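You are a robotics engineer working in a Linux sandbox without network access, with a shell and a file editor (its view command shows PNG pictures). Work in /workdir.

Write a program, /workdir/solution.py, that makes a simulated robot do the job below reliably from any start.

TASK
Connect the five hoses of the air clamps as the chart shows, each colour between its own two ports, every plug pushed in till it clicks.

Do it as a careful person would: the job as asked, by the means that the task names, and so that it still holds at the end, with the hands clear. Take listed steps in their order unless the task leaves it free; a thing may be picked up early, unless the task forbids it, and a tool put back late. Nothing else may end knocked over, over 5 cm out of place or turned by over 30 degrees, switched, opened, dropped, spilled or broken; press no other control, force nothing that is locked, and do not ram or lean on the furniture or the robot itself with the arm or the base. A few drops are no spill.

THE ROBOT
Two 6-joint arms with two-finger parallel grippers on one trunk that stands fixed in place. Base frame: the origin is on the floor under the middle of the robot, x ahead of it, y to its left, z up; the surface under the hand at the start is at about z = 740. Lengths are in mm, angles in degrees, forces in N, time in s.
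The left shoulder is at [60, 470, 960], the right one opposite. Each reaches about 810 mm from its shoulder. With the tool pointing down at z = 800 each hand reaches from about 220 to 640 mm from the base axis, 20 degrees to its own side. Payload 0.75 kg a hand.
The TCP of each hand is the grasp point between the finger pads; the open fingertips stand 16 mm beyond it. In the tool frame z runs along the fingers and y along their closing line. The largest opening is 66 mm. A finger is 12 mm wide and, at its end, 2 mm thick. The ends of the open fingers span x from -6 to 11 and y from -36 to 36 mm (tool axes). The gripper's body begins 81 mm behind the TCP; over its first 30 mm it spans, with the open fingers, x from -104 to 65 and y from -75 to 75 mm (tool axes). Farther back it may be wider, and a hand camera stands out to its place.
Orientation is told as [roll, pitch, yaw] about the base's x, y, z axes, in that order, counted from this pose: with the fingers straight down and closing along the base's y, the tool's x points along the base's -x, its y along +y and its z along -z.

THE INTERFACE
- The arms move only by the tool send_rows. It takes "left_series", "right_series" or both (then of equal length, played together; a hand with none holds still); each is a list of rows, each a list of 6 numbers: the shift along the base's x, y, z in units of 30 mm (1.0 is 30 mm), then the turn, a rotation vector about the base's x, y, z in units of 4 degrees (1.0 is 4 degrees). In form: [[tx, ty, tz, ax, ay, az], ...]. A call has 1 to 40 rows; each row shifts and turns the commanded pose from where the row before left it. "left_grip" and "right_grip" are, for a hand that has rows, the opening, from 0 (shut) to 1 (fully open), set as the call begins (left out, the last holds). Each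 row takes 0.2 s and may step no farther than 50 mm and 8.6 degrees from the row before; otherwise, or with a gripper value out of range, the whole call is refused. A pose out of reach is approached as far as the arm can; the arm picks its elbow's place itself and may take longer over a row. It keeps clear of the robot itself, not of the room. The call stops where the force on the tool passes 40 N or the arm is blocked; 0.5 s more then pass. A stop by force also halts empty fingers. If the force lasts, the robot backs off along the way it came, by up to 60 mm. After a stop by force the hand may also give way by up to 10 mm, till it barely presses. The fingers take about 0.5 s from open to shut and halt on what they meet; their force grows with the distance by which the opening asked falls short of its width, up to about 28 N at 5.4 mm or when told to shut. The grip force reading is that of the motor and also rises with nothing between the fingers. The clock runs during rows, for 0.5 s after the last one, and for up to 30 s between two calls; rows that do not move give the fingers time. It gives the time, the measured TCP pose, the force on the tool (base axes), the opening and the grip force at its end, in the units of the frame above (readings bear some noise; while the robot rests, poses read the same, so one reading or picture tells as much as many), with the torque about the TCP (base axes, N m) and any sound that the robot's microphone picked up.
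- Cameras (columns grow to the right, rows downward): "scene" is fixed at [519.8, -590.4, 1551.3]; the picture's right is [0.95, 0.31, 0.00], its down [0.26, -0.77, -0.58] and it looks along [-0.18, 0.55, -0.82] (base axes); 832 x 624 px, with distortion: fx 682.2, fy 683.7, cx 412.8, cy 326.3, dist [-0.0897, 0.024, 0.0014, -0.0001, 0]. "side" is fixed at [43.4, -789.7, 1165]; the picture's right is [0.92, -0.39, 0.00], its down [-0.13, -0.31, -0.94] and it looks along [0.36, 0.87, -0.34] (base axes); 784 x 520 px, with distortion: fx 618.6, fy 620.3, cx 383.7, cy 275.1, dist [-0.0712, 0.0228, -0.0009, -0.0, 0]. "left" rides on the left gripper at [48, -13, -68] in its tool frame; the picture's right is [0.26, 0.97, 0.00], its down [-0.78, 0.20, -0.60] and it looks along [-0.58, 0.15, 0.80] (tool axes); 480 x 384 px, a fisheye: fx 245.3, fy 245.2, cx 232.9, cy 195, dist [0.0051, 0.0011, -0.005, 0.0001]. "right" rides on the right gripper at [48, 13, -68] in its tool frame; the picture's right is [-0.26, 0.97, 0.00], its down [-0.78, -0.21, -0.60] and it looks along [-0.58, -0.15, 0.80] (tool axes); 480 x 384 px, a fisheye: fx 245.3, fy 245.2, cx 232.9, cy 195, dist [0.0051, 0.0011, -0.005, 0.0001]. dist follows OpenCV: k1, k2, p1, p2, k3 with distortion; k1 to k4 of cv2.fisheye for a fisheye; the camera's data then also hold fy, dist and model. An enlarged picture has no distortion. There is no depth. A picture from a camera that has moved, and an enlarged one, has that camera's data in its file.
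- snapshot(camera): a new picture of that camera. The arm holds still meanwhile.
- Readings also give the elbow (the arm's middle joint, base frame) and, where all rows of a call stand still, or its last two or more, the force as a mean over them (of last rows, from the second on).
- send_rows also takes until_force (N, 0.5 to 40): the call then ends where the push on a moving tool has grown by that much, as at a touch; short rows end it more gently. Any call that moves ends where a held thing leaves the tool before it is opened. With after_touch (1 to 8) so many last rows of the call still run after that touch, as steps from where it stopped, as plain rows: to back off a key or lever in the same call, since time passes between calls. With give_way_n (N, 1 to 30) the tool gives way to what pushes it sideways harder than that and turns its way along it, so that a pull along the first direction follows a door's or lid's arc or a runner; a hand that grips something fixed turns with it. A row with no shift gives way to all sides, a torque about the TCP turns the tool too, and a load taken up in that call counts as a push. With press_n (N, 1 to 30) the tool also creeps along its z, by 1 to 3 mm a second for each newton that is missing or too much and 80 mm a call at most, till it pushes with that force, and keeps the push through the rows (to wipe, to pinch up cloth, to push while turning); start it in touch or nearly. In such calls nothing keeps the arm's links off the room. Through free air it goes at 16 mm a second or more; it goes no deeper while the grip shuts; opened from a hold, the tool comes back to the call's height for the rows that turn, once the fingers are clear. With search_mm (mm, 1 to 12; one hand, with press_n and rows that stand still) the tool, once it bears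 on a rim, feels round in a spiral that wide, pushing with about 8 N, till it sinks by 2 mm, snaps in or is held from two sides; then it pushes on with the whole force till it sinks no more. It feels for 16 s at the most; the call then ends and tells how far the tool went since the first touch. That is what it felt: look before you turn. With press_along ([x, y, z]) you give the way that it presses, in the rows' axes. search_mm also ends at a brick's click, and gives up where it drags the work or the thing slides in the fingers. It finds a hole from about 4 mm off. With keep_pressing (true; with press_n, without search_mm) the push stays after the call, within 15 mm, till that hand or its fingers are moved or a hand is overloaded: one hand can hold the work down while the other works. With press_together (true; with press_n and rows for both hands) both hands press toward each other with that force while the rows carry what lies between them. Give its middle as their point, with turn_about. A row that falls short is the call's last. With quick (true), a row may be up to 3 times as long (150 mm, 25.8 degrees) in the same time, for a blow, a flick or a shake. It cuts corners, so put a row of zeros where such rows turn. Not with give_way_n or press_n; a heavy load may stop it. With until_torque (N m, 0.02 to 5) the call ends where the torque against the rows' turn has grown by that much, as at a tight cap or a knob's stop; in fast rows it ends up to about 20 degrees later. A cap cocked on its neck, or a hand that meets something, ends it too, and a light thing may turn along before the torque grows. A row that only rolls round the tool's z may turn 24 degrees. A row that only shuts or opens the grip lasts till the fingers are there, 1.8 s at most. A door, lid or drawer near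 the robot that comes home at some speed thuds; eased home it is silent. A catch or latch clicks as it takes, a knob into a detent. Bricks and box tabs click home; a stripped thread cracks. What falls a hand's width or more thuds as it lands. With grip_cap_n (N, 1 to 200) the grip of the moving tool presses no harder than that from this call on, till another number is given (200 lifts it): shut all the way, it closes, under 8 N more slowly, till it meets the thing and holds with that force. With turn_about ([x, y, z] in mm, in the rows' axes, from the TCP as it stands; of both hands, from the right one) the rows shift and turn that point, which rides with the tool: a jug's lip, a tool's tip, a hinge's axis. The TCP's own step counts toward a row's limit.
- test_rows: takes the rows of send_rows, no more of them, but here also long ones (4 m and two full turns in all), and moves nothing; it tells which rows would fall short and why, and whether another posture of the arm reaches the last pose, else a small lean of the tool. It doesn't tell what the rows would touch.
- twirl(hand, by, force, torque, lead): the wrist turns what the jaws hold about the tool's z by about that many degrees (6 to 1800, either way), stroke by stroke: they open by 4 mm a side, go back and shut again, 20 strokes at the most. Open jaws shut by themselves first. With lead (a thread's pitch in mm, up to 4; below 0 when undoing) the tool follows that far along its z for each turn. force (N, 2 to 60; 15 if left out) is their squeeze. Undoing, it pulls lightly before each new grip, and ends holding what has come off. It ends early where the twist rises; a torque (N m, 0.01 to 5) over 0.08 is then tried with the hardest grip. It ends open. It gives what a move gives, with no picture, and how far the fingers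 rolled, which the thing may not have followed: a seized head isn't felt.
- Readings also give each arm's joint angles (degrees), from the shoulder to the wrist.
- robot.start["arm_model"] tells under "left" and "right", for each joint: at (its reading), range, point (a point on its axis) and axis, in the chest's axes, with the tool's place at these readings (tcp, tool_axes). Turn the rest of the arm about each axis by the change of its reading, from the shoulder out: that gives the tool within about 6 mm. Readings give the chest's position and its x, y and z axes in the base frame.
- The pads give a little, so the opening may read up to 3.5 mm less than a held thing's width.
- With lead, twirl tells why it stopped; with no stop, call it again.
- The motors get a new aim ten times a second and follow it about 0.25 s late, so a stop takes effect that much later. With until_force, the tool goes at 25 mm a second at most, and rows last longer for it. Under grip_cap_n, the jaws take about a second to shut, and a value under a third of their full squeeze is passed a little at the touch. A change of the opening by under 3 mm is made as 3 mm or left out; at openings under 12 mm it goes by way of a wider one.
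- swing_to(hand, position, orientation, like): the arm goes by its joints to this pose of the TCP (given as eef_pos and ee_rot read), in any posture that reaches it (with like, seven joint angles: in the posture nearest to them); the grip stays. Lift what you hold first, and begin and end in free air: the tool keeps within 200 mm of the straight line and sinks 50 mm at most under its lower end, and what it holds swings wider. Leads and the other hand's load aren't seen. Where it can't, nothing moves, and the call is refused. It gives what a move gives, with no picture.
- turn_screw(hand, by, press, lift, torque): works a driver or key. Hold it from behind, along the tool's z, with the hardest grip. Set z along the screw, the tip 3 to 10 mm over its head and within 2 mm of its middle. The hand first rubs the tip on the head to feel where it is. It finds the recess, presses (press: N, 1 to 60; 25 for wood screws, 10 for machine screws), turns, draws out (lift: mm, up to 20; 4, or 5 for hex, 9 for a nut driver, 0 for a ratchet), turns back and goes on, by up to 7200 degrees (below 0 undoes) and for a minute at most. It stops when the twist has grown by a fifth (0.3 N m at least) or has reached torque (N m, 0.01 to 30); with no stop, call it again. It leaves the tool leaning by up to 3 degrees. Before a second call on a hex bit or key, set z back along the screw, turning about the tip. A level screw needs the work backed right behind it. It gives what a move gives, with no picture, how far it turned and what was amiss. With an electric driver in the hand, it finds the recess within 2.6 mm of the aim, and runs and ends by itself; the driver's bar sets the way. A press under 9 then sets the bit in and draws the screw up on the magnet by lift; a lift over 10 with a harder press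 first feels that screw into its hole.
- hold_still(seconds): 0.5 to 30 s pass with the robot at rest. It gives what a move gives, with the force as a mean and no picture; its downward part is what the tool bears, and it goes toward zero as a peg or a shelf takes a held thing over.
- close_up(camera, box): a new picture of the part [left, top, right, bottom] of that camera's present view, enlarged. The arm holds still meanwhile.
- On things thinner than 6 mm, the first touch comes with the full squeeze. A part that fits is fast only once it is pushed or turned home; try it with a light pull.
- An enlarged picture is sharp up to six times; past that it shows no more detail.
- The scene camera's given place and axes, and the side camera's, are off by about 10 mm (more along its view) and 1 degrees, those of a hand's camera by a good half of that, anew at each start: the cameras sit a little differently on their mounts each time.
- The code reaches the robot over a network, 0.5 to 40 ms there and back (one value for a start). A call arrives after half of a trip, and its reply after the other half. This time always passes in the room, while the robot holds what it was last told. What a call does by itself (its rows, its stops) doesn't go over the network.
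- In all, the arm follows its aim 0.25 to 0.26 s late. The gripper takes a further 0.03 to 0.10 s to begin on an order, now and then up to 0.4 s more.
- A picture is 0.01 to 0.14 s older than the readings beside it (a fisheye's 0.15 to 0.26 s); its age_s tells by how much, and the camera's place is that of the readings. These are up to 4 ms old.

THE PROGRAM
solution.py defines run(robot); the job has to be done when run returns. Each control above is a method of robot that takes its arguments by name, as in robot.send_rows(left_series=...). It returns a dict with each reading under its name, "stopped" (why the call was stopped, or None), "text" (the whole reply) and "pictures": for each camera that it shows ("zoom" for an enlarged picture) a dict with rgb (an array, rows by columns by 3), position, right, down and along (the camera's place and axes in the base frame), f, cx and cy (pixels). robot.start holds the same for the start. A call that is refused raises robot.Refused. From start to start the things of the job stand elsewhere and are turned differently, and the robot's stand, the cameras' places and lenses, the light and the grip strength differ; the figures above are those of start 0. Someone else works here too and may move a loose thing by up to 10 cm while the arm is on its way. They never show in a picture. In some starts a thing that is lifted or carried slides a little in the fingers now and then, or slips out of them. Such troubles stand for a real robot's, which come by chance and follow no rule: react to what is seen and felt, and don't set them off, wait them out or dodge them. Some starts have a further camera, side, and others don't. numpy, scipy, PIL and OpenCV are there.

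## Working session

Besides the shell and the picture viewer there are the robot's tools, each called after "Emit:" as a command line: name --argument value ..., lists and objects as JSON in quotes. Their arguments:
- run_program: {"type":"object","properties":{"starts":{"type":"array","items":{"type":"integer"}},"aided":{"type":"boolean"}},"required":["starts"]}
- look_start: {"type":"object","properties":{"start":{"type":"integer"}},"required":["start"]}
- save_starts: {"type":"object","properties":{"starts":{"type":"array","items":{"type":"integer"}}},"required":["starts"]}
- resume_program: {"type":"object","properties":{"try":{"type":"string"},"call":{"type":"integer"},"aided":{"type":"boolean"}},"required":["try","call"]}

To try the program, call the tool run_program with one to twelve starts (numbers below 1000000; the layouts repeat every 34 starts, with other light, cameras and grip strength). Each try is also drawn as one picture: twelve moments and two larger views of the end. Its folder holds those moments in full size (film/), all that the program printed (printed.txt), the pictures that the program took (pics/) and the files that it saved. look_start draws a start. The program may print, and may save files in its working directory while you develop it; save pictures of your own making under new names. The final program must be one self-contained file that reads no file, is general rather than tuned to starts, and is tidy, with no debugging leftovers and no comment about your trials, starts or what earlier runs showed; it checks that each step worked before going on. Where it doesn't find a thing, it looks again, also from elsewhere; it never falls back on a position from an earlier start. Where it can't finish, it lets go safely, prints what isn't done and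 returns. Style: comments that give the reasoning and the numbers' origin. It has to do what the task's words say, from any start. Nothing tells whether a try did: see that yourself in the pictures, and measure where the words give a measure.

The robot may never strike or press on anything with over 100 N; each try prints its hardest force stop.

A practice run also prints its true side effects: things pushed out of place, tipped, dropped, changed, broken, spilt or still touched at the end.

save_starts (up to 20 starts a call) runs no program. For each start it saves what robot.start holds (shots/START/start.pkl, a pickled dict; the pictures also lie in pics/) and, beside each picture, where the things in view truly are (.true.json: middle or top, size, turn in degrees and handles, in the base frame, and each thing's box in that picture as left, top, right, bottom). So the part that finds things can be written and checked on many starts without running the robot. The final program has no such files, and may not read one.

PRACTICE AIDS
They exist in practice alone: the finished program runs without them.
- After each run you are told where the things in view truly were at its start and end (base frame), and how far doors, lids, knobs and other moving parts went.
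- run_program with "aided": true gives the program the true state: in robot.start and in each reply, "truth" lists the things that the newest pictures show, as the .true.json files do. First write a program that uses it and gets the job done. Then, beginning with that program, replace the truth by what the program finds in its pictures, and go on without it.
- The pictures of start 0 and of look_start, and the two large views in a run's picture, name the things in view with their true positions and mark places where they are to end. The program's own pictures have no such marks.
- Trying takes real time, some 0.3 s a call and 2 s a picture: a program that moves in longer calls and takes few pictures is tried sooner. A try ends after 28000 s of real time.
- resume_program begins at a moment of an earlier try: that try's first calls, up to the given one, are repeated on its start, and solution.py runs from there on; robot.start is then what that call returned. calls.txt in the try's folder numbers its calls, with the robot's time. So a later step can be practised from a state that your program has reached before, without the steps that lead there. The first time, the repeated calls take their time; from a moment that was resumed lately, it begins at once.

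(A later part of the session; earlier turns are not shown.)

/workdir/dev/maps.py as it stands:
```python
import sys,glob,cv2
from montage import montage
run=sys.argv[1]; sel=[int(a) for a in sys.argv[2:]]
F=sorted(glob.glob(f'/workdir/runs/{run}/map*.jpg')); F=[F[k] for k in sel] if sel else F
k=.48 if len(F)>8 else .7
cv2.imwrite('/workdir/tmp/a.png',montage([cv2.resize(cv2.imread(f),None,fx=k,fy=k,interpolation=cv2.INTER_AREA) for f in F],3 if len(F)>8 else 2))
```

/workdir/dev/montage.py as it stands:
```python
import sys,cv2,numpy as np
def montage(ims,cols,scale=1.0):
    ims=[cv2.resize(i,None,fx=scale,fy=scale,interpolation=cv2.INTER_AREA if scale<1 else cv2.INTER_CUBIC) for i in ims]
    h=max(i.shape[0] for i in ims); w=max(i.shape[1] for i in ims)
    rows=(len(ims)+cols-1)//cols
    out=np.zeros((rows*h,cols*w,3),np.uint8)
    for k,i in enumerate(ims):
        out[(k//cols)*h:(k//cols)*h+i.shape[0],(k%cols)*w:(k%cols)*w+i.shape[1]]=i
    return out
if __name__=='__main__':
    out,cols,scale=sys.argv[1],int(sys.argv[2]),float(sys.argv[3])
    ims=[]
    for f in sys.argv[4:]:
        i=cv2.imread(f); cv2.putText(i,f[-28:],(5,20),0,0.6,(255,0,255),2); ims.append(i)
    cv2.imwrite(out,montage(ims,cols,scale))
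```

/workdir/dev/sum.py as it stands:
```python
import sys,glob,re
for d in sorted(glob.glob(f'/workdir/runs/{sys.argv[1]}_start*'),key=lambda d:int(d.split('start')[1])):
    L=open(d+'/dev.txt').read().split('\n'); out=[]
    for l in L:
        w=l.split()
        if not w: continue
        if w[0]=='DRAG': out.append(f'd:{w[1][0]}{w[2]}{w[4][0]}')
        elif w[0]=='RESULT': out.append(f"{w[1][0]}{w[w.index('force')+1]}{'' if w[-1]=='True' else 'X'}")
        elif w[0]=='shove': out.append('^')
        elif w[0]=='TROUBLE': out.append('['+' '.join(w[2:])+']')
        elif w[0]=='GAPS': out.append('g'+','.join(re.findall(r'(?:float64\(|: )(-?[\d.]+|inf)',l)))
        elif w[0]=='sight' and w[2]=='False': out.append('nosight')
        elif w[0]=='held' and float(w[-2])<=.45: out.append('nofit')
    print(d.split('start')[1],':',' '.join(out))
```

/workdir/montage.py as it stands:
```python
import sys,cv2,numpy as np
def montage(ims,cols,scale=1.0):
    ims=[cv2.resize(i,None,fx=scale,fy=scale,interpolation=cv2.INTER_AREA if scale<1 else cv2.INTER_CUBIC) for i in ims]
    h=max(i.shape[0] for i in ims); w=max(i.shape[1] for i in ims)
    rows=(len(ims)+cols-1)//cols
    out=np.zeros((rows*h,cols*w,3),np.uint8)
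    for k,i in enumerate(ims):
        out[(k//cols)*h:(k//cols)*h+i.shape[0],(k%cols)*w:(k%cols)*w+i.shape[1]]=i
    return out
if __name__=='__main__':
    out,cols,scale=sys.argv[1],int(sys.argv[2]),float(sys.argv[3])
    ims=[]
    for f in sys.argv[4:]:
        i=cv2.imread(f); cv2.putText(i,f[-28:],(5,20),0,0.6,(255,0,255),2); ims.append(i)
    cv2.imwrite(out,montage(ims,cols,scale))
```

Emit:
run_program --starts '[17,18,19,20,22,23,24,25,26,28,29,30]'

```text
start 17: the program ran to its end; ended at 840 s after 558 calls; force stops 5, the hardest at 40 N; side effects: none; picture: runs/023_start17/film.png
truly, at the start (base frame, mm): green air hose middle [352.0, 3.0, 746.0]; green hose plug middle [315.0, 236.0, 748.0], turned -75.0 degrees; green hose plug middle [370.0, -232.0, 747.0], turned 71.0 degrees; red air hose middle [340.0, 199.0, 744.0]; red hose plug middle [352.0, 435.0, 747.0], turned 166.0 degrees; red hose plug middle [328.0, -37.0, 747.0], turned 121.0 degrees; yellow air hose middle [408.0, 92.0, 744.0]; yellow hose plug middle [410.0, 328.0, 747.0], turned 154.0 degrees; yellow hose plug middle [405.0, -144.0, 747.0], turned 152.0 degrees; blue air hose middle [495.0, 217.0, 744.0]; blue hose plug middle [523.0, 452.0, 747.0], turned -55.0 degrees; blue hose plug middle [468.0, -17.0, 747.0], turned -39.0 degrees; white air hose middle [536.0, 143.0, 744.0]; white hose plug middle [535.0, 379.0, 747.0], turned -46.0 degrees; white hose plug middle [537.0, -93.0, 747.0], turned 21.0 degrees; hose chart middle [743.0, 65.0, 963.0], turned -90.0 degrees
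truly, at the end (base frame, mm): green air hose middle [423.0, -130.0, 765.0]; green hose plug middle [540.0, -27.0, 780.0], turned 90.0 degrees; green hose plug middle [539.0, -235.0, 780.0], turned 90.0 degrees; red air hose middle [430.0, 286.0, 766.0]; red hose plug middle [540.0, 415.0, 780.0], turned 87.0 degrees; red hose plug middle [540.0, 157.0, 780.0], turned -140.0 degrees; yellow air hose middle [421.0, -72.0, 761.0]; yellow hose plug middle [540.0, 19.0, 780.0], turned 89.0 degrees; yellow hose plug middle [540.0, -165.0, 780.0], turned 148.0 degrees; blue air hose middle [426.0, 227.0, 763.0]; blue hose plug middle [540.0, 345.0, 780.0], turned 72.0 degrees; blue hose plug middle [539.0, 111.0, 780.0], turned 71.0 degrees; white air hose middle [421.0, 156.0, 760.0]; white hose plug middle [539.0, 250.0, 780.0], turned 89.0 degrees; white hose plug middle [540.0, 65.0, 780.0], turned 73.0 degrees; wooden riser middle [385.0, -540.0, 746.0], turned -90.0 degrees
All five hoses are connected.
maps 18 real 786

start 18: the program ran to its end; ended at 812 s after 570 calls; force stops 3, the hardest at 40 N; side effects: none; picture: runs/023_start18/film.png
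truly, at the start (base frame, mm): green air hose middle [382.0, -130.0, 744.0]; green hose plug middle [343.0, 103.0, 747.0], turned 110.0 degrees; green hose plug middle [424.0, -362.0, 747.0], turned 143.0 degrees; red air hose middle [430.0, 222.0, 744.0]; red hose plug middle [453.0, 457.0, 747.0], turned -16.0 degrees; red hose plug middle [408.0, -13.0, 747.0], turned 2.0 degrees; yellow air hose middle [518.0, -43.0, 744.0]; yellow hose plug middle [538.0, 192.0, 747.0], turned 150.0 degrees; yellow hose plug middle [497.0, -278.0, 747.0], turned 148.0 degrees; blue air hose middle [427.0, 14.0, 744.0]; blue hose plug middle [447.0, 249.0, 747.0], turned 47.0 degrees; blue hose plug middle [416.0, -221.0, 747.0], turned 112.0 degrees; white air hose middle [475.0, -37.0, 744.0]; white hose plug middle [494.0, 199.0, 747.0], turned -51.0 degrees; white hose plug middle [455.0, -272.0, 747.0], turned 16.0 degrees; hose chart middle [743.0, 15.0, 963.0], turned -90.0 degrees
truly, at the end (base frame, mm): green air hose middle [423.0, -181.0, 763.0]; green hose plug middle [539.0, -77.0, 780.0], turned 8.0 degrees; green hose plug middle [540.0, -285.0, 779.0], turned -101.0 degrees; red air hose middle [430.0, 236.0, 766.0]; red hose plug middle [540.0, 365.0, 780.0], turned 87.0 degrees; red hose plug middle [540.0, 107.0, 780.0], turned -110.0 degrees; yellow air hose middle [421.0, -122.0, 760.0]; yellow hose plug middle [540.0, -31.0, 780.0], turned 85.0 degrees; yellow hose plug middle [540.0, -215.0, 780.0], turned -103.0 degrees; blue air hose middle [426.0, 176.0, 763.0]; blue hose plug middle [540.0, 295.0, 780.0], turned -1.0 degrees; blue hose plug middle [540.0, 61.0, 780.0], turned 91.0 degrees; white air hose middle [421.0, 110.0, 761.0]; white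 hose plug middle [540.0, 200.0, 780.0], turned 89.0 degrees; white hose plug middle [539.0, 15.0, 781.0], turned -87.0 degrees; wooden riser middle [385.0, -590.0, 746.0], turned -90.0 degrees
All five hoses are connected.
maps 17 real 818

start 19: the program ran to its end; ended at 775 s after 521 calls; force stops 1, the hardest at 40 N; side effects: none; picture: runs/023_start19/film.png
truly, at the start (base frame, mm): green air hose middle [303.0, -116.0, 744.0]; green hose plug middle [299.0, 120.0, 747.0], turned -46.0 degrees; green hose plug middle [307.0, -352.0, 747.0], turned 22.0 degrees; red air hose middle [321.0, 72.0, 744.0]; red hose plug middle [293.0, 307.0, 747.0], turned -29.0 degrees; red hose plug middle [349.0, -162.0, 747.0], turned -82.0 degrees; yellow air hose middle [389.0, -16.0, 744.0]; yellow hose plug middle [363.0, 219.0, 747.0], turned 162.0 degrees; yellow hose plug middle [416.0, -250.0, 747.0], turned 159.0 degrees; blue air hose middle [434.0, 131.0, 744.0]; blue hose plug middle [446.0, 367.0, 747.0], turned -66.0 degrees; blue hose plug middle [423.0, -105.0, 747.0], turned 69.0 degrees; white air hose middle [463.0, 66.0, 744.0]; white hose plug middle [464.0, 302.0, 747.0], turned 81.0 degrees; white hose plug middle [473.0, -170.0, 747.0], turned 113.0 degrees; hose chart middle [693.0, -35.0, 963.0], turned -90.0 degrees
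truly, at the end (base frame, mm): green air hose middle [373.0, -231.0, 763.0]; green hose plug middle [490.0, -127.0, 780.0], turned 78.0 degrees; green hose plug middle [490.0, -335.0, 779.0], turned 100.0 degrees; red air hose middle [380.0, 186.0, 765.0]; red hose plug middle [489.0, 315.0, 780.0], turned 85.0 degrees; red hose plug middle [490.0, 57.0, 780.0], turned 137.0 degrees; yellow air hose middle [371.0, -173.0, 760.0]; yellow hose plug middle [490.0, -81.0, 780.0], turned 69.0 degrees; yellow hose plug middle [489.0, -265.0, 780.0], turned -101.0 degrees; blue air hose middle [376.0, 128.0, 763.0]; blue hose plug middle [490.0, 245.0, 780.0], turned -25.0 degrees; blue hose plug middle [490.0, 11.0, 780.0], turned -89.0 degrees; white air hose middle [371.0, 56.0, 760.0]; white hose plug middle [489.0, 150.0, 780.0], turned 77.0 degrees; white hose plug middle [490.0, -35.0, 780.0], turned 94.0 degrees; wooden riser middle [335.0, -640.0, 746.0], turned -90.0 degrees
All five hoses are connected.
maps 18 real 752

start 20: the program ran to its end; ended at 907 s after 623 calls; force stops 2, the hardest at 40 N; side effects: none; picture: runs/023_start20/film.png
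truly, at the start (base frame, mm): green air hose middle [299.0, -169.0, 744.0]; green hose plug middle [286.0, 66.0, 747.0], turned 77.0 degrees; green hose plug middle [314.0, -405.0, 747.0], turned 85.0 degrees; red air hose middle [336.0, 63.0, 746.0]; red hose plug middle [370.0, 296.0, 748.0], turned -7.0 degrees; red hose plug middle [269.0, -162.0, 748.0], turned 159.0 degrees; yellow air hose middle [423.0, -154.0, 744.0]; yellow hose plug middle [457.0, 78.0, 747.0], turned -3.0 degrees; yellow hose plug middle [427.0, -389.0, 747.0], turned 152.0 degrees; blue air hose middle [372.0, 5.0, 744.0]; blue hose plug middle [419.0, 236.0, 747.0], turned 12.0 degrees; blue hose plug middle [318.0, -224.0, 747.0], turned -3.0 degrees; white air hose middle [480.0, 41.0, 744.0]; white hose plug middle [475.0, 277.0, 747.0], turned 35.0 degrees; white hose plug middle [485.0, -195.0, 747.0], turned 62.0 degrees; hose chart middle [693.0, -36.0, 963.0], turned -89.0 degrees
truly, at the end (base frame, mm): green air hose middle [373.0, -231.0, 764.0]; green hose plug middle [490.0, -127.0, 780.0], turned -26.0 degrees; green hose plug middle [490.0, -335.0, 780.0], turned 90.0 degrees; red air hose middle [378.0, 185.0, 769.0]; red hose plug middle [490.0, 315.0, 780.0], turned -90.0 degrees; red hose plug middle [489.0, 57.0, 780.0], turned -90.0 degrees; yellow air hose middle [371.0, -174.0, 760.0]; yellow hose plug middle [490.0, -81.0, 780.0], turned -82.0 degrees; yellow hose plug middle [490.0, -265.0, 780.0], turned -113.0 degrees; blue air hose middle [376.0, 127.0, 763.0]; blue hose plug middle [489.0, 245.0, 780.0], turned -50.0 degrees; blue hose plug middle [490.0, 11.0, 780.0], turned -95.0 degrees; white air hose middle [372.0, 56.0, 761.0]; white hose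 plug middle [489.0, 150.0, 780.0], turned 89.0 degrees; white hose plug middle [490.0, -35.0, 780.0], turned 90.0 degrees; wooden riser middle [335.0, -640.0, 746.0], turned -90.0 degrees
All five hoses are connected.
maps 21 real 883

start 22: the program ran to its end; ended at 770 s after 523 calls; force stops 0; side effects: none; picture: runs/023_start22/film.png
truly, at the start (base frame, mm): green air hose middle [321.0, -67.0, 744.0]; green hose plug middle [316.0, 169.0, 747.0], turned 85.0 degrees; green hose plug middle [325.0, -303.0, 747.0], turned 92.0 degrees; red air hose middle [331.0, 53.0, 744.0]; red hose plug middle [320.0, 289.0, 747.0], turned 29.0 degrees; red hose plug middle [342.0, -183.0, 747.0], turned 88.0 degrees; yellow air hose middle [370.0, -28.0, 744.0]; yellow hose plug middle [362.0, 208.0, 747.0], turned 157.0 degrees; yellow hose plug middle [379.0, -264.0, 747.0], turned 155.0 degrees; blue air hose middle [433.0, 95.0, 745.0]; blue hose plug middle [380.0, 325.0, 747.0], turned 79.0 degrees; blue hose plug middle [490.0, -134.0, 748.0], turned -77.0 degrees; white air hose middle [476.0, -111.0, 744.0]; white hose plug middle [482.0, 125.0, 747.0], turned 120.0 degrees; white hose plug middle [470.0, -347.0, 747.0], turned 115.0 degrees; hose chart middle [693.0, -35.0, 963.0], turned -90.0 degrees
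truly, at the end (base frame, mm): green air hose middle [372.0, -231.0, 764.0]; green hose plug middle [490.0, -127.0, 780.0], turned 86.0 degrees; green hose plug middle [489.0, -335.0, 780.0], turned 87.0 degrees; red air hose middle [380.0, 188.0, 763.0]; red hose plug middle [490.0, 315.0, 780.0], turned 85.0 degrees; red hose plug middle [489.0, 57.0, 780.0], turned -140.0 degrees; yellow air hose middle [371.0, -173.0, 760.0]; yellow hose plug middle [490.0, -81.0, 780.0], turned 11.0 degrees; yellow hose plug middle [489.0, -265.0, 780.0], turned 95.0 degrees; blue air hose middle [376.0, 130.0, 762.0]; blue hose plug middle [490.0, 245.0, 780.0], turned -50.0 degrees; blue hose plug middle [488.0, 11.0, 780.0], turned -93.0 degrees; white air hose middle [370.0, 54.0, 761.0]; white hose plug middle [490.0, 150.0, 780.0], turned -89.0 degrees; white hose plug middle [489.0, -35.0, 780.0], turned -90.0 degrees; wooden riser middle [335.0, -640.0, 746.0], turned -90.0 degrees
All five hoses are connected.
maps 18 real 743

start 23: the program ran to its end; ended at 828 s after 565 calls; force stops 3, the hardest at 41 N; side effects: none; picture: runs/023_start23/film.png
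truly, at the start (base frame, mm): green air hose middle [320.0, -180.0, 744.0]; green hose plug middle [308.0, 56.0, 747.0], turned 0.0 degrees; green hose plug middle [332.0, -416.0, 747.0], turned -5.0 degrees; red air hose middle [348.0, 47.0, 746.0]; red hose plug middle [333.0, 281.0, 747.0], turned 149.0 degrees; red hose plug middle [403.0, -181.0, 753.0], turned -3.0 degrees; yellow air hose middle [409.0, -149.0, 744.0]; yellow hose plug middle [430.0, 85.0, 747.0], turned 52.0 degrees; yellow hose plug middle [420.0, -384.0, 747.0], turned 127.0 degrees; blue air hose middle [360.0, -30.0, 744.0]; blue hose plug middle [379.0, 205.0, 747.0], turned 68.0 degrees; blue hose plug middle [341.0, -266.0, 747.0], turned -8.0 degrees; white air hose middle [464.0, 65.0, 744.0]; white hose plug middle [471.0, 301.0, 747.0], turned -48.0 degrees; white hose plug middle [457.0, -171.0, 747.0], turned 19.0 degrees; hose chart middle [691.0, -24.0, 963.0], turned -90.0 degrees
truly, at the end (base frame, mm): green air hose middle [372.0, -231.0, 764.0]; green hose plug middle [490.0, -127.0, 780.0], turned -88.0 degrees; green hose plug middle [489.0, -335.0, 780.0], turned 52.0 degrees; red air hose middle [379.0, 186.0, 766.0]; red hose plug middle [489.0, 315.0, 780.0], turned 85.0 degrees; red hose plug middle [490.0, 57.0, 780.0], turned -124.0 degrees; yellow air hose middle [371.0, -173.0, 760.0]; yellow hose plug middle [490.0, -81.0, 780.0], turned -52.0 degrees; yellow hose plug middle [490.0, -265.0, 780.0], turned -104.0 degrees; blue air hose middle [376.0, 128.0, 764.0]; blue hose plug middle [490.0, 245.0, 780.0], turned 85.0 degrees; blue hose plug middle [490.0, 11.0, 780.0], turned -91.0 degrees; white air hose middle [371.0, 58.0, 760.0]; white hose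 plug middle [489.0, 150.0, 780.0], turned -11.0 degrees; white hose plug middle [490.0, -35.0, 780.0], turned -90.0 degrees; wooden riser middle [335.0, -640.0, 746.0], turned -90.0 degrees
All five hoses are connected.
maps 19 real 788

start 24: the program ran to its end; ended at 766 s after 520 calls; force stops 3, the hardest at 40 N; side effects: none; picture: runs/023_start24/film.png
truly, at the start (base frame, mm): green air hose middle [369.0, 78.0, 744.0]; green hose plug middle [366.0, 314.0, 747.0], turned -46.0 degrees; green hose plug middle [373.0, -158.0, 747.0], turned 22.0 degrees; red air hose middle [392.0, 253.0, 744.0]; red hose plug middle [399.0, 489.0, 747.0], turned -37.0 degrees; red hose plug middle [386.0, 17.0, 747.0], turned -90.0 degrees; yellow air hose middle [436.0, 68.0, 744.0]; yellow hose plug middle [442.0, 304.0, 747.0], turned 153.0 degrees; yellow hose plug middle [430.0, -168.0, 747.0], turned 151.0 degrees; blue air hose middle [532.0, 180.0, 744.0]; blue hose plug middle [535.0, 416.0, 747.0], turned -49.0 degrees; blue hose plug middle [529.0, -56.0, 747.0], turned -33.0 degrees; white air hose middle [497.0, 76.0, 744.0]; white hose plug middle [509.0, 312.0, 747.0], turned -50.0 degrees; white hose plug middle [486.0, -160.0, 747.0], turned 18.0 degrees; hose chart middle [743.0, 65.0, 963.0], turned -90.0 degrees
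truly, at the end (base frame, mm): green air hose middle [423.0, -130.0, 763.0]; green hose plug middle [540.0, -27.0, 780.0], turned 84.0 degrees; green hose plug middle [540.0, -235.0, 780.0], turned -129.0 degrees; red air hose middle [430.0, 285.0, 766.0]; red hose plug middle [539.0, 415.0, 780.0], turned 85.0 degrees; red hose plug middle [540.0, 157.0, 780.0], turned -170.0 degrees; yellow air hose middle [421.0, -72.0, 760.0]; yellow hose plug middle [540.0, 19.0, 780.0], turned 88.0 degrees; yellow hose plug middle [540.0, -165.0, 780.0], turned 92.0 degrees; blue air hose middle [426.0, 226.0, 764.0]; blue hose plug middle [540.0, 345.0, 780.0], turned 87.0 degrees; blue hose plug middle [540.0, 111.0, 780.0], turned 90.0 degrees; white air hose middle [420.0, 158.0, 762.0]; white hose plug middle [540.0, 250.0, 780.0], turned -90.0 degrees; white hose plug middle [538.0, 65.0, 780.0], turned -90.0 degrees; wooden riser middle [385.0, -540.0, 746.0], turned -90.0 degrees
All five hoses are connected.
maps 18 real 729

start 25: the program ran to its end; ended at 865 s after 597 calls; force stops 1, the hardest at 40 N; side effects: none; picture: runs/023_start25/film.png
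truly, at the start (base frame, mm): green air hose middle [244.0, 20.0, 744.0]; green hose plug middle [230.0, 256.0, 747.0], turned -43.0 degrees; green hose plug middle [258.0, -215.0, 747.0], turned 24.0 degrees; red air hose middle [312.0, 100.0, 744.0]; red hose plug middle [321.0, 336.0, 747.0], turned -38.0 degrees; red hose plug middle [302.0, -136.0, 747.0], turned -91.0 degrees; yellow air hose middle [383.0, -55.0, 746.0]; yellow hose plug middle [453.0, 170.0, 748.0], turned -111.0 degrees; yellow hose plug middle [345.0, -287.0, 747.0], turned 141.0 degrees; blue air hose middle [432.0, 151.0, 744.0]; blue hose plug middle [436.0, 387.0, 747.0], turned 59.0 degrees; blue hose plug middle [420.0, -85.0, 747.0], turned 59.0 degrees; white air hose middle [409.0, -5.0, 744.0]; white hose plug middle [408.0, 231.0, 747.0], turned 71.0 degrees; white hose plug middle [403.0, -241.0, 747.0], turned 48.0 degrees; hose chart middle [643.0, 15.0, 963.0], turned -90.0 degrees
truly, at the end (base frame, mm): green air hose middle [322.0, -181.0, 765.0]; green hose plug middle [439.0, -77.0, 780.0], turned -74.0 degrees; green hose plug middle [439.0, -285.0, 780.0], turned 84.0 degrees; red air hose middle [330.0, 236.0, 767.0]; red hose plug middle [440.0, 365.0, 780.0], turned 86.0 degrees; red hose plug middle [440.0, 107.0, 780.0], turned -138.0 degrees; yellow air hose middle [322.0, -123.0, 761.0]; yellow hose plug middle [440.0, -31.0, 780.0], turned 90.0 degrees; yellow hose plug middle [440.0, -215.0, 780.0], turned 91.0 degrees; blue air hose middle [327.0, 177.0, 764.0]; blue hose plug middle [440.0, 295.0, 780.0], turned 90.0 degrees; blue hose plug middle [440.0, 61.0, 780.0], turned 90.0 degrees; white air hose middle [322.0, 103.0, 759.0]; white hose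 plug middle [440.0, 200.0, 780.0], turned 88.0 degrees; white hose plug middle [440.0, 15.0, 779.0], turned -99.0 degrees; wooden riser middle [285.0, -590.0, 746.0], turned -90.0 degrees
Looking again: the fingers missed the yellow hose.
All five hoses are connected.
maps 21 real 850

start 26: the program ran to its end; ended at 974 s after 651 calls; force stops 1, the hardest at 40 N; side effects: none; picture: runs/023_start26/film.png
truly, at the start (base frame, mm): green air hose middle [279.0, 53.0, 744.0]; green hose plug middle [266.0, 289.0, 747.0], turned 63.0 degrees; green hose plug middle [305.0, -181.0, 747.0], turned 164.0 degrees; red air hose middle [297.0, 125.0, 746.0]; red hose plug middle [332.0, 358.0, 747.0], turned 17.0 degrees; red hose plug middle [219.0, -94.0, 748.0], turned -121.0 degrees; yellow air hose middle [345.0, 36.0, 744.0]; yellow hose plug middle [344.0, 272.0, 747.0], turned 151.0 degrees; yellow hose plug middle [347.0, -200.0, 747.0], turned 154.0 degrees; blue air hose middle [389.0, 193.0, 744.0]; blue hose plug middle [397.0, 428.0, 747.0], turned -50.0 degrees; blue hose plug middle [381.0, -43.0, 747.0], turned -34.0 degrees; white air hose middle [433.0, 60.0, 744.0]; white hose plug middle [425.0, 296.0, 747.0], turned -45.0 degrees; white hose plug middle [441.0, -175.0, 747.0], turned 23.0 degrees; hose chart middle [643.0, 65.0, 963.0], turned -90.0 degrees
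truly, at the end (base frame, mm): green air hose middle [323.0, -131.0, 763.0]; green hose plug middle [440.0, -27.0, 780.0], turned -7.0 degrees; green hose plug middle [439.0, -235.0, 780.0], turned 94.0 degrees; red air hose middle [330.0, 283.0, 767.0]; red hose plug middle [439.0, 415.0, 780.0], turned -28.0 degrees; red hose plug middle [440.0, 157.0, 780.0], turned -98.0 degrees; yellow air hose middle [321.0, -71.0, 761.0]; yellow hose plug middle [440.0, 19.0, 780.0], turned 87.0 degrees; yellow hose plug middle [439.0, -165.0, 780.0], turned -90.0 degrees; blue air hose middle [325.0, 226.0, 764.0]; blue hose plug middle [439.0, 345.0, 780.0], turned 85.0 degrees; blue hose plug middle [439.0, 111.0, 780.0], turned -145.0 degrees; white air hose middle [321.0, 159.0, 764.0]; white hose plug middle [440.0, 250.0, 780.0], turned 90.0 degrees; white hose plug middle [440.0, 65.0, 780.0], turned 90.0 degrees; wooden riser middle [285.0, -540.0, 746.0], turned -90.0 degrees
Looking again: the white plug is not where it was seen.
Looking again: the white plug is not where it was seen.
Looking again: the fingers missed the white hose.
Looking again: the hose slipped from the fingers.
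All five hoses are connected.
maps 24 real 954

start 28: the program ran to its end; ended at 780 s after 523 calls; force stops 0; side effects: none; picture: runs/023_start28/film.png
truly, at the start (base frame, mm): green air hose middle [308.0, -181.0, 744.0]; green hose plug middle [249.0, 47.0, 747.0], turned 37.0 degrees; green hose plug middle [390.0, -401.0, 747.0], turned 84.0 degrees; red air hose middle [324.0, 126.0, 746.0]; red hose plug middle [323.0, 361.0, 747.0], turned 10.0 degrees; red hose plug middle [371.0, -103.0, 748.0], turned -69.0 degrees; yellow air hose middle [329.0, -118.0, 746.0]; yellow hose plug middle [330.0, 117.0, 747.0], turned 102.0 degrees; yellow hose plug middle [303.0, -351.0, 748.0], turned -104.0 degrees; blue air hose middle [409.0, 93.0, 744.0]; blue hose plug middle [389.0, 328.0, 747.0], turned 75.0 degrees; blue hose plug middle [429.0, -142.0, 747.0], turned 77.0 degrees; white air hose middle [384.0, -70.0, 744.0]; white hose plug middle [378.0, 166.0, 747.0], turned 56.0 degrees; white hose plug middle [381.0, -306.0, 747.0], turned 26.0 degrees; hose chart middle [642.0, -41.0, 963.0], turned -90.0 degrees
truly, at the end (base frame, mm): green air hose middle [323.0, -230.0, 760.0]; green hose plug middle [440.0, -127.0, 779.0], turned -80.0 degrees; green hose plug middle [440.0, -335.0, 780.0], turned -91.0 degrees; red air hose middle [330.0, 186.0, 766.0]; red hose plug middle [440.0, 315.0, 780.0], turned 85.0 degrees; red hose plug middle [440.0, 57.0, 780.0], turned -93.0 degrees; yellow air hose middle [320.0, -173.0, 762.0]; yellow hose plug middle [440.0, -81.0, 780.0], turned 66.0 degrees; yellow hose plug middle [440.0, -265.0, 780.0], turned -91.0 degrees; blue air hose middle [327.0, 127.0, 763.0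]; blue hose plug middle [440.0, 245.0, 780.0], turned 87.0 degrees; blue hose plug middle [440.0, 11.0, 780.0], turned 91.0 degrees; white air hose middle [321.0, 56.0, 760.0]; white hose plug middle [440.0, 150.0, 780.0], turned 30.0 degrees; white hose plug middle [440.0, -35.0, 780.0], turned -85.0 degrees; wooden riser middle [285.0, -640.0, 746.0], turned -90.0 degrees
All five hoses are connected.
maps 18 real 761

start 29: the program ran to its end; ended at 798 s after 541 calls; force stops 0; side effects: none; picture: runs/023_start29/film.png
truly, at the start (base frame, mm): green air hose middle [304.0, -190.0, 744.0]; green hose plug middle [280.0, 45.0, 747.0], turned -41.0 degrees; green hose plug middle [328.0, -425.0, 747.0], turned 27.0 degrees; red air hose middle [343.0, 49.0, 744.0]; red hose plug middle [348.0, 285.0, 747.0], turned -37.0 degrees; red hose plug middle [339.0, -187.0, 747.0], turned -90.0 degrees; yellow air hose middle [405.0, -105.0, 744.0]; yellow hose plug middle [401.0, 131.0, 747.0], turned 157.0 degrees; yellow hose plug middle [409.0, -341.0, 747.0], turned 154.0 degrees; blue air hose middle [459.0, 31.0, 744.0]; blue hose plug middle [480.0, 266.0, 747.0], turned 151.0 degrees; blue hose plug middle [425.0, -202.0, 747.0], turned 120.0 degrees; white air hose middle [476.0, -69.0, 746.0]; white hose plug middle [422.0, 159.0, 747.0], turned 18.0 degrees; white hose plug middle [483.0, -303.0, 747.0], turned 175.0 degrees; hose chart middle [693.0, -85.0, 963.0], turned -90.0 degrees
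truly, at the end (base frame, mm): green air hose middle [373.0, -282.0, 764.0]; green hose plug middle [490.0, -177.0, 780.0], turned -81.0 degrees; green hose plug middle [489.0, -385.0, 780.0], turned 86.0 degrees; red air hose middle [381.0, 138.0, 764.0]; red hose plug middle [490.0, 265.0, 780.0], turned 88.0 degrees; red hose plug middle [490.0, 7.0, 780.0], turned 94.0 degrees; yellow air hose middle [371.0, -223.0, 760.0]; yellow hose plug middle [490.0, -131.0, 780.0], turned -17.0 degrees; yellow hose plug middle [489.0, -315.0, 780.0], turned 92.0 degrees; blue air hose middle [376.0, 78.0, 763.0]; blue hose plug middle [490.0, 195.0, 780.0], turned -89.0 degrees; blue hose plug middle [490.0, -39.0, 780.0], turned -90.0 degrees; white air hose middle [370.0, 6.0, 761.0]; white hose plug middle [490.0, 100.0, 780.0], turned -89.0 degrees; white hose plug middle [490.0, -85.0, 780.0], turned -90.0 degrees; wooden riser middle [335.0, -690.0, 746.0], turned -90.0 degrees
All five hoses are connected.
maps 18 real 806

start 30: the program ran to its end; ended at 915 s after 608 calls; force stops 1, the hardest at 40 N; side effects: none; picture: runs/023_start30/film.png
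truly, at the start (base frame, mm): green air hose middle [318.0, -178.0, 744.0]; green hose plug middle [309.0, 58.0, 747.0], turned -45.0 degrees; green hose plug middle [328.0, -414.0, 747.0], turned 26.0 degrees; red air hose middle [349.0, 185.0, 744.0]; red hose plug middle [361.0, 420.0, 747.0], turned -38.0 degrees; red hose plug middle [337.0, -51.0, 747.0], turned -92.0 degrees; yellow air hose middle [403.0, -103.0, 744.0]; yellow hose plug middle [373.0, 131.0, 747.0], turned 30.0 degrees; yellow hose plug middle [441.0, -336.0, 747.0], turned 0.0 degrees; blue air hose middle [432.0, 163.0, 746.0]; blue hose plug middle [439.0, 398.0, 747.0], turned 178.0 degrees; blue hose plug middle [459.0, -70.0, 748.0], turned 12.0 degrees; white air hose middle [436.0, -26.0, 744.0]; white hose plug middle [449.0, 210.0, 747.0], turned 39.0 degrees; white hose plug middle [417.0, -261.0, 748.0], turned -97.0 degrees; hose chart middle [693.0, 15.0, 963.0], turned -90.0 degrees
truly, at the end (base frame, mm): green air hose middle [373.0, -181.0, 763.0]; green hose plug middle [490.0, -77.0, 780.0], turned -70.0 degrees; green hose plug middle [490.0, -285.0, 779.0], turned 102.0 degrees; red air hose middle [381.0, 236.0, 764.0]; red hose plug middle [489.0, 365.0, 780.0], turned 85.0 degrees; red hose plug middle [490.0, 107.0, 780.0], turned -111.0 degrees; yellow air hose middle [371.0, -123.0, 760.0]; yellow hose plug middle [490.0, -31.0, 780.0], turned 38.0 degrees; yellow hose plug middle [489.0, -215.0, 780.0], turned -100.0 degrees; blue air hose middle [379.0, 192.0, 764.0]; blue hose plug middle [490.0, 295.0, 780.0], turned 89.0 degrees; blue hose plug middle [490.0, 62.0, 780.0], turned 89.0 degrees; white air hose middle [378.0, 124.0, 761.0]; white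 hose plug middle [490.0, 200.0, 780.0], turned 88.0 degrees; white hose plug middle [490.0, 15.0, 780.0], turned 90.0 degrees; wooden riser middle [335.0, -590.0, 746.0], turned -90.0 degrees
Looking again: the white plug is not where it was seen.
Looking again: the white plug is not where it was seen.
Looking again: the hose caught on something.
All five hoses are connected.
maps 22 real 864
```

```bash
cd /workdir && python dev/sum.py 023 | sed 's/ g[-0-9.]*,[-0-9.]*//g' | cut -c1-330; cat src/c_shapes.py
```

```text
17 : d:g0p d:y0p d:w0h d:b0h l18 l18 l20 l26 l18 ^ r16X g4.5 g4.5 l16 g0.5 ^ r16 r16 ^ r18 r16
18 : d:g0p d:y0h l18 nofit ^ l26X g0.5 ^ l26 g0.0 l8X l16 ^ l18X g4.5 g4.5 l24 g1.0 l16 ^ r16 d:y0h r16 r16 r16 r22
19 : d:g0p d:y0p d:w0h d:b0p l16 l20 l18 r8X ^ r12 l16 r16 r16 r16 r18 r16
20 : d:g0p d:y0p d:w0h l8X l18 nofit ^ l20X ginf ginf l18 l16 r18 d:w0h l16 d:w1h r16 r18 r16 d:g0p r18 r16
22 : d:g0p d:y0p d:w0h d:b0h nosight l8X l20 l16 l16 r16 nosight l22 r16 r18 r16 r20 r12
23 : d:g0p d:y0p d:w0h l16 nofit ^ l24X ginf ginf l16 l16 r20 l18 ^ r18 d:y0p r16 r16 r18 r20
24 : d:g0p d:y0p d:w0h d:b0h l16 l16 l22 l18 l18 ^ r16 r16 ^ r16 r16 nosight r18
25 : d:g0p d:y0p d:y0h [fingers missed the yellow hose] d:y0h d:w0h d:b0h l16 l18 l18 l20 l18 r8X r18 d:y0p r18 r24 r20 r16
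26 : d:g0p d:y0p d:w0h d:b0h l8X l8X l16 l16 l18 l18 [white plug is not where it was seen] [white plug is not where it was seen] d:w0h [fingers missed the white hose] d:w0h [hose slipped from the fingers] d:w0h l16 ^ r18 r18 r20 d:g0p r18 r16
28 : d:g0h d:y0p d:b0h l16 l16 l18 r18 l16 r16 d:y0p r20 r20 r22 r20
29 : d:g0p d:y0p d:b0h l18 l16 l18 r8X r8X r18 d:w0p l20 r18 r18 r20 r16 r20
30 : d:g0p d:y0p d:b0p l16 l20 l16 l22 l8X l16 [white plug is not where it was seen] [white plug is not where it was seen] d:w1h [hose caught on something] l16 d:y0p r18 r16 r18 r16


# ----------------------------------------------------- the rail and fingers
# All work is done in the rail's frame: its origin is the mouth of the IN port, x runs into the
# ports, y to the left and z up. The sizes were measured in pictures of the rail.

PORTS = {"left PULL": 350, "left PUSH": 280, "OUT": 185, "valve 1": 92, "valve 2": 46, "IN": 0,
         "valve 3": -46, "valve 4": -92, "right PUSH": -230, "right PULL": -300}
TABLE = -40.0             # the ports' axes run 40 mm over the table
TABLE_IN_BASE = 740.0     # from the robot's description
FACE = 17.9               # the blocks' front, behind the brass barrels


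def rail_outline():
    """The white label over each port, the grey ring in its mouth, and the foot of the plywood."""
    parts = []
    for y in PORTS.values():
        white = (1, 0, 0) if abs(y) < 100 else (0, 0, 1)     # against the blue block, red rises most
        half, low, high = 15.05, 13.6, 26.7
        parts += [Edges.line((FACE, y - half + 1, z), (FACE, y + half - 1, z), (0, 0, way), white, 8, "label")
                  for z, way in ((low, 1), (high, -1))]
        parts += [Edges.line((FACE, y - way * half, low + 1), (FACE, y - way * half, high - 1), (0, way, 0),
                             white, 5, "label") for way in (1, -1)]
        angle = np.radians(np.arange(9, 360, 18))
        outward = np.stack([0 * angle, np.cos(angle), np.sin(angle)], 1)
        parts.append(Edges(4.73 * outward + [0, y, 0], np.cross(outward, [1, 0, 0]), outward, (1, 0, -1), "ring"))
    parts.append(Edges.line((15.1, -330, -39.4), (15.1, 380, -39.4), (0, 0, 1), (1, -1, 0), 70, "foot"))
    return Edges.join(parts)


RAIL = rail_outline()


def find_valve_block(view, camera):
    """Where the rail's origin lies in the frame that `camera` is given in (the base's), judged by the
    blue valve block, 230 mm long, with nothing blue around it. None if there is no such block."""
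    logs = np.log(view.smooth)
    blue = np.clip((logs[..., 2] - logs[..., 0]) / 0.5, 0, 1)
    along = np.linspace(-108, 108, 13)
    inside = np.r_[lattice([24, 40, 56, 68], along, [30]), lattice([FACE], along, [-18, 8])]
    around = np.r_[lattice([24, 40, 56, 68], [-136, -122, 122, 136], [30]), lattice([85], along, [30]),
                   lattice([5], along, [TABLE])]
    origins = lattice(np.arange(300, 750, 4.0), np.arange(-350, 350, 4.0), [TABLE_IN_BASE - TABLE])
    shares = []
    for points in (inside, around):
        seen = camera.inv()(origins[:, None] + points)
        weight = view.sees(seen)
        shares.append((sample(blue, view.project(seen)) * weight).sum(1) / np.maximum(weight.sum(1), 0.7 * len(points)))
    score = shares[0] - shares[1]
    return origins[score.argmax()] if score.max() > 0.4 else None


# The chart leans behind the rail. Its frame, from two hand cameras' pictures of it: the origin is the middle
# of its lower edge, x runs up the sheet. It draws the ports in the rail's order, and 150 to 168 mm up
# only the ten lines that leave them are to be seen, at these y.
CHART = Pose([90.5, 0, 56], rot_y(-60.5))
CHART_LINES = np.array([176.5, 134.5, 80.5, 33, 3.5, -25.5, -54.5, -84.5, -136.5, -178])
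# Each ink's log (r - g, b - g) less the paper's; a shadow does not change these.
INKS = {"red": (0.65, -0.05), "blue": (-0.27, 0.38), "white": (0, 0), "yellow": (0.1, -0.63), "green": (-0.39, -0.3)}


def connections_in(view):
    """Each colour's two ports (their y), left first, as the chart in this view shows them; None if it is unclear."""
    ys = np.arange(-200, 200.1, 0.5)
    points = view.pose.inv()(CHART(lattice(np.arange(150, 168.1, 2), ys, [0]))).reshape(-1, len(ys), 3)
    r, g, b = np.log(sample(view.smooth, view.project(points))).mean(0).T
    tint = np.stack([r - g, b - g], 1)
    tint = cv2.blur(tint - np.median(tint, 0), (1, 7))
    spots = np.searchsorted(ys, CHART_LINES + np.arange(-12, 12.1, 0.5)[:, None])      # the view may be a little off
    spots = spots[np.linalg.norm(tint[spots], axis=-1).sum(1).argmax()]
    misfit = np.linalg.norm(tint[spots, None] - np.array(list(INKS.values())), axis=-1)
    ends = {colour: [y for y, ink in zip(PORTS.values(), misfit.argmin(1)) if ink == k] for k, colour in enumerate(INKS)}
    return ends if view.sees(points[:, spots]).all() and all(len(ports) == 2 for ports in ends.values()) else None


# A finger in the tool's frame, measured in the hand cameras' pictures: the tip's inner edge runs from
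# x = 8.4 to -1.5 at z = 16 and is 2 mm thick; its sides spread by these slopes toward the gripper.
TIP_BACK, TIP_FRONT, TIP_Z = 8.4, -1.5, 16.0


def finger_corners(opening, side, back):
    """Corners of a finger's section `back` mm behind its tip: front and rear inside, rear and front outside."""
    front, rear = TIP_FRONT - 0.36 * back, TIP_BACK + 0.2 * back
    inner, outer = side * (opening / 2 + 0.1 * back), side * (opening / 2 + 2 + 0.44 * back)
    return np.array([(x, y, TIP_Z - back) for x, y in ((front, inner), (rear, inner), (rear, outer), (front, outer))])


def finger_solids(opening):
    return [np.concatenate([finger_corners(opening, side, back) for back in range(0, 76, 5)]) for side in (1, -1)]


def finger_outline(opening):
    """The edges of the dark fingers that stand against the background in their own camera's picture."""
    parts, brighter = [], np.ones(3) / 3
    for side in (1, -1):
        tip, near, far = (finger_corners(opening, side, back) for back in (0, 1, 30))
        parts += [Edges.line(tip[0] + [1, 0, 0], tip[1] - [1, 0, 0], (0, 0, 1), brighter, 10),
                  Edges.line(near[0], far[0], (-1, 0, 0), brighter, 14),
                  Edges.line(near[2], far[2], (1, side / 2, 0), brighter, 14)]
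    return Edges.join(parts)
```

```bash
cd /workdir && python dev/maps.py 023_start30 11 12 13 14 15 16 17 21; grep -n "MAP\|DRAG\|CONNECT\|TROUBLE\|stage" runs/023_start30/dev.txt | sed -n '/MAP 13/,/MAP 17/p' | cut -c1-130
```

```text
152:MAP 13 white 1 [None, [-125.0, -221.0]] calls 331
153:CONNECT white 0 right [-127.53 -203.6 ] -81 pitch 20 lean 0 cost 2.0
154:TROUBLE the white plug is not where it was seen
155:MAP 14 white 1 [None, [-124.0, -221.0]] calls 344
156:DRAG white 1 left hose [-137.64   35.3 ] -> [-120.  201.] lean 0 0 cost 7.2
160:   stage lag 3.7 [-0.9  1.  -5.4] 5.0 None
161:   stage lag 5.2 [  6.5 -12.1  -4.7] 5.0 None
162:   stage lag 3.4 [  4.9 -11.2  -4.4] 5.0 None
163:   stage lag 2.4 [  4.5 -10.2  -4.2] 5.0 None
164:   stage lag 1.4 [ 0.  -4.5  3.2] 5.0 None
165:MAP 15 white 1 [None, [-184.0, -103.0]] calls 367
166:CONNECT white 0 left [-186.69  -85.13] -81 pitch 20 lean 0 cost 1.7
170:   stage lag 14.4 [ 1.1  0.1 -4.7] 13.9 None
171:TROUBLE the hose caught on something
172:MAP 16 white 1 [None, [-185.0, -108.0]] calls 388
173:CONNECT white 0 left [-187.05  -90.11] -82 pitch 20 lean 0 cost 1.7
177:   stage lag 11.8 [ 0.1 -1.3 -5.4] 13.9 None
178:   stage lag 1.1 [  7.9 -12.5  -4.6] 13.9 None
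179:   stage lag 1.0 [  7.4 -12.   -3.9] 13.9 None
180:   stage lag 1.8 [-6.5 11.1  2. ] 13.9 None
194:MAP 17 yellow 0 [[-165.0, 28.0], [-149.0, -472.0]] calls 426
```

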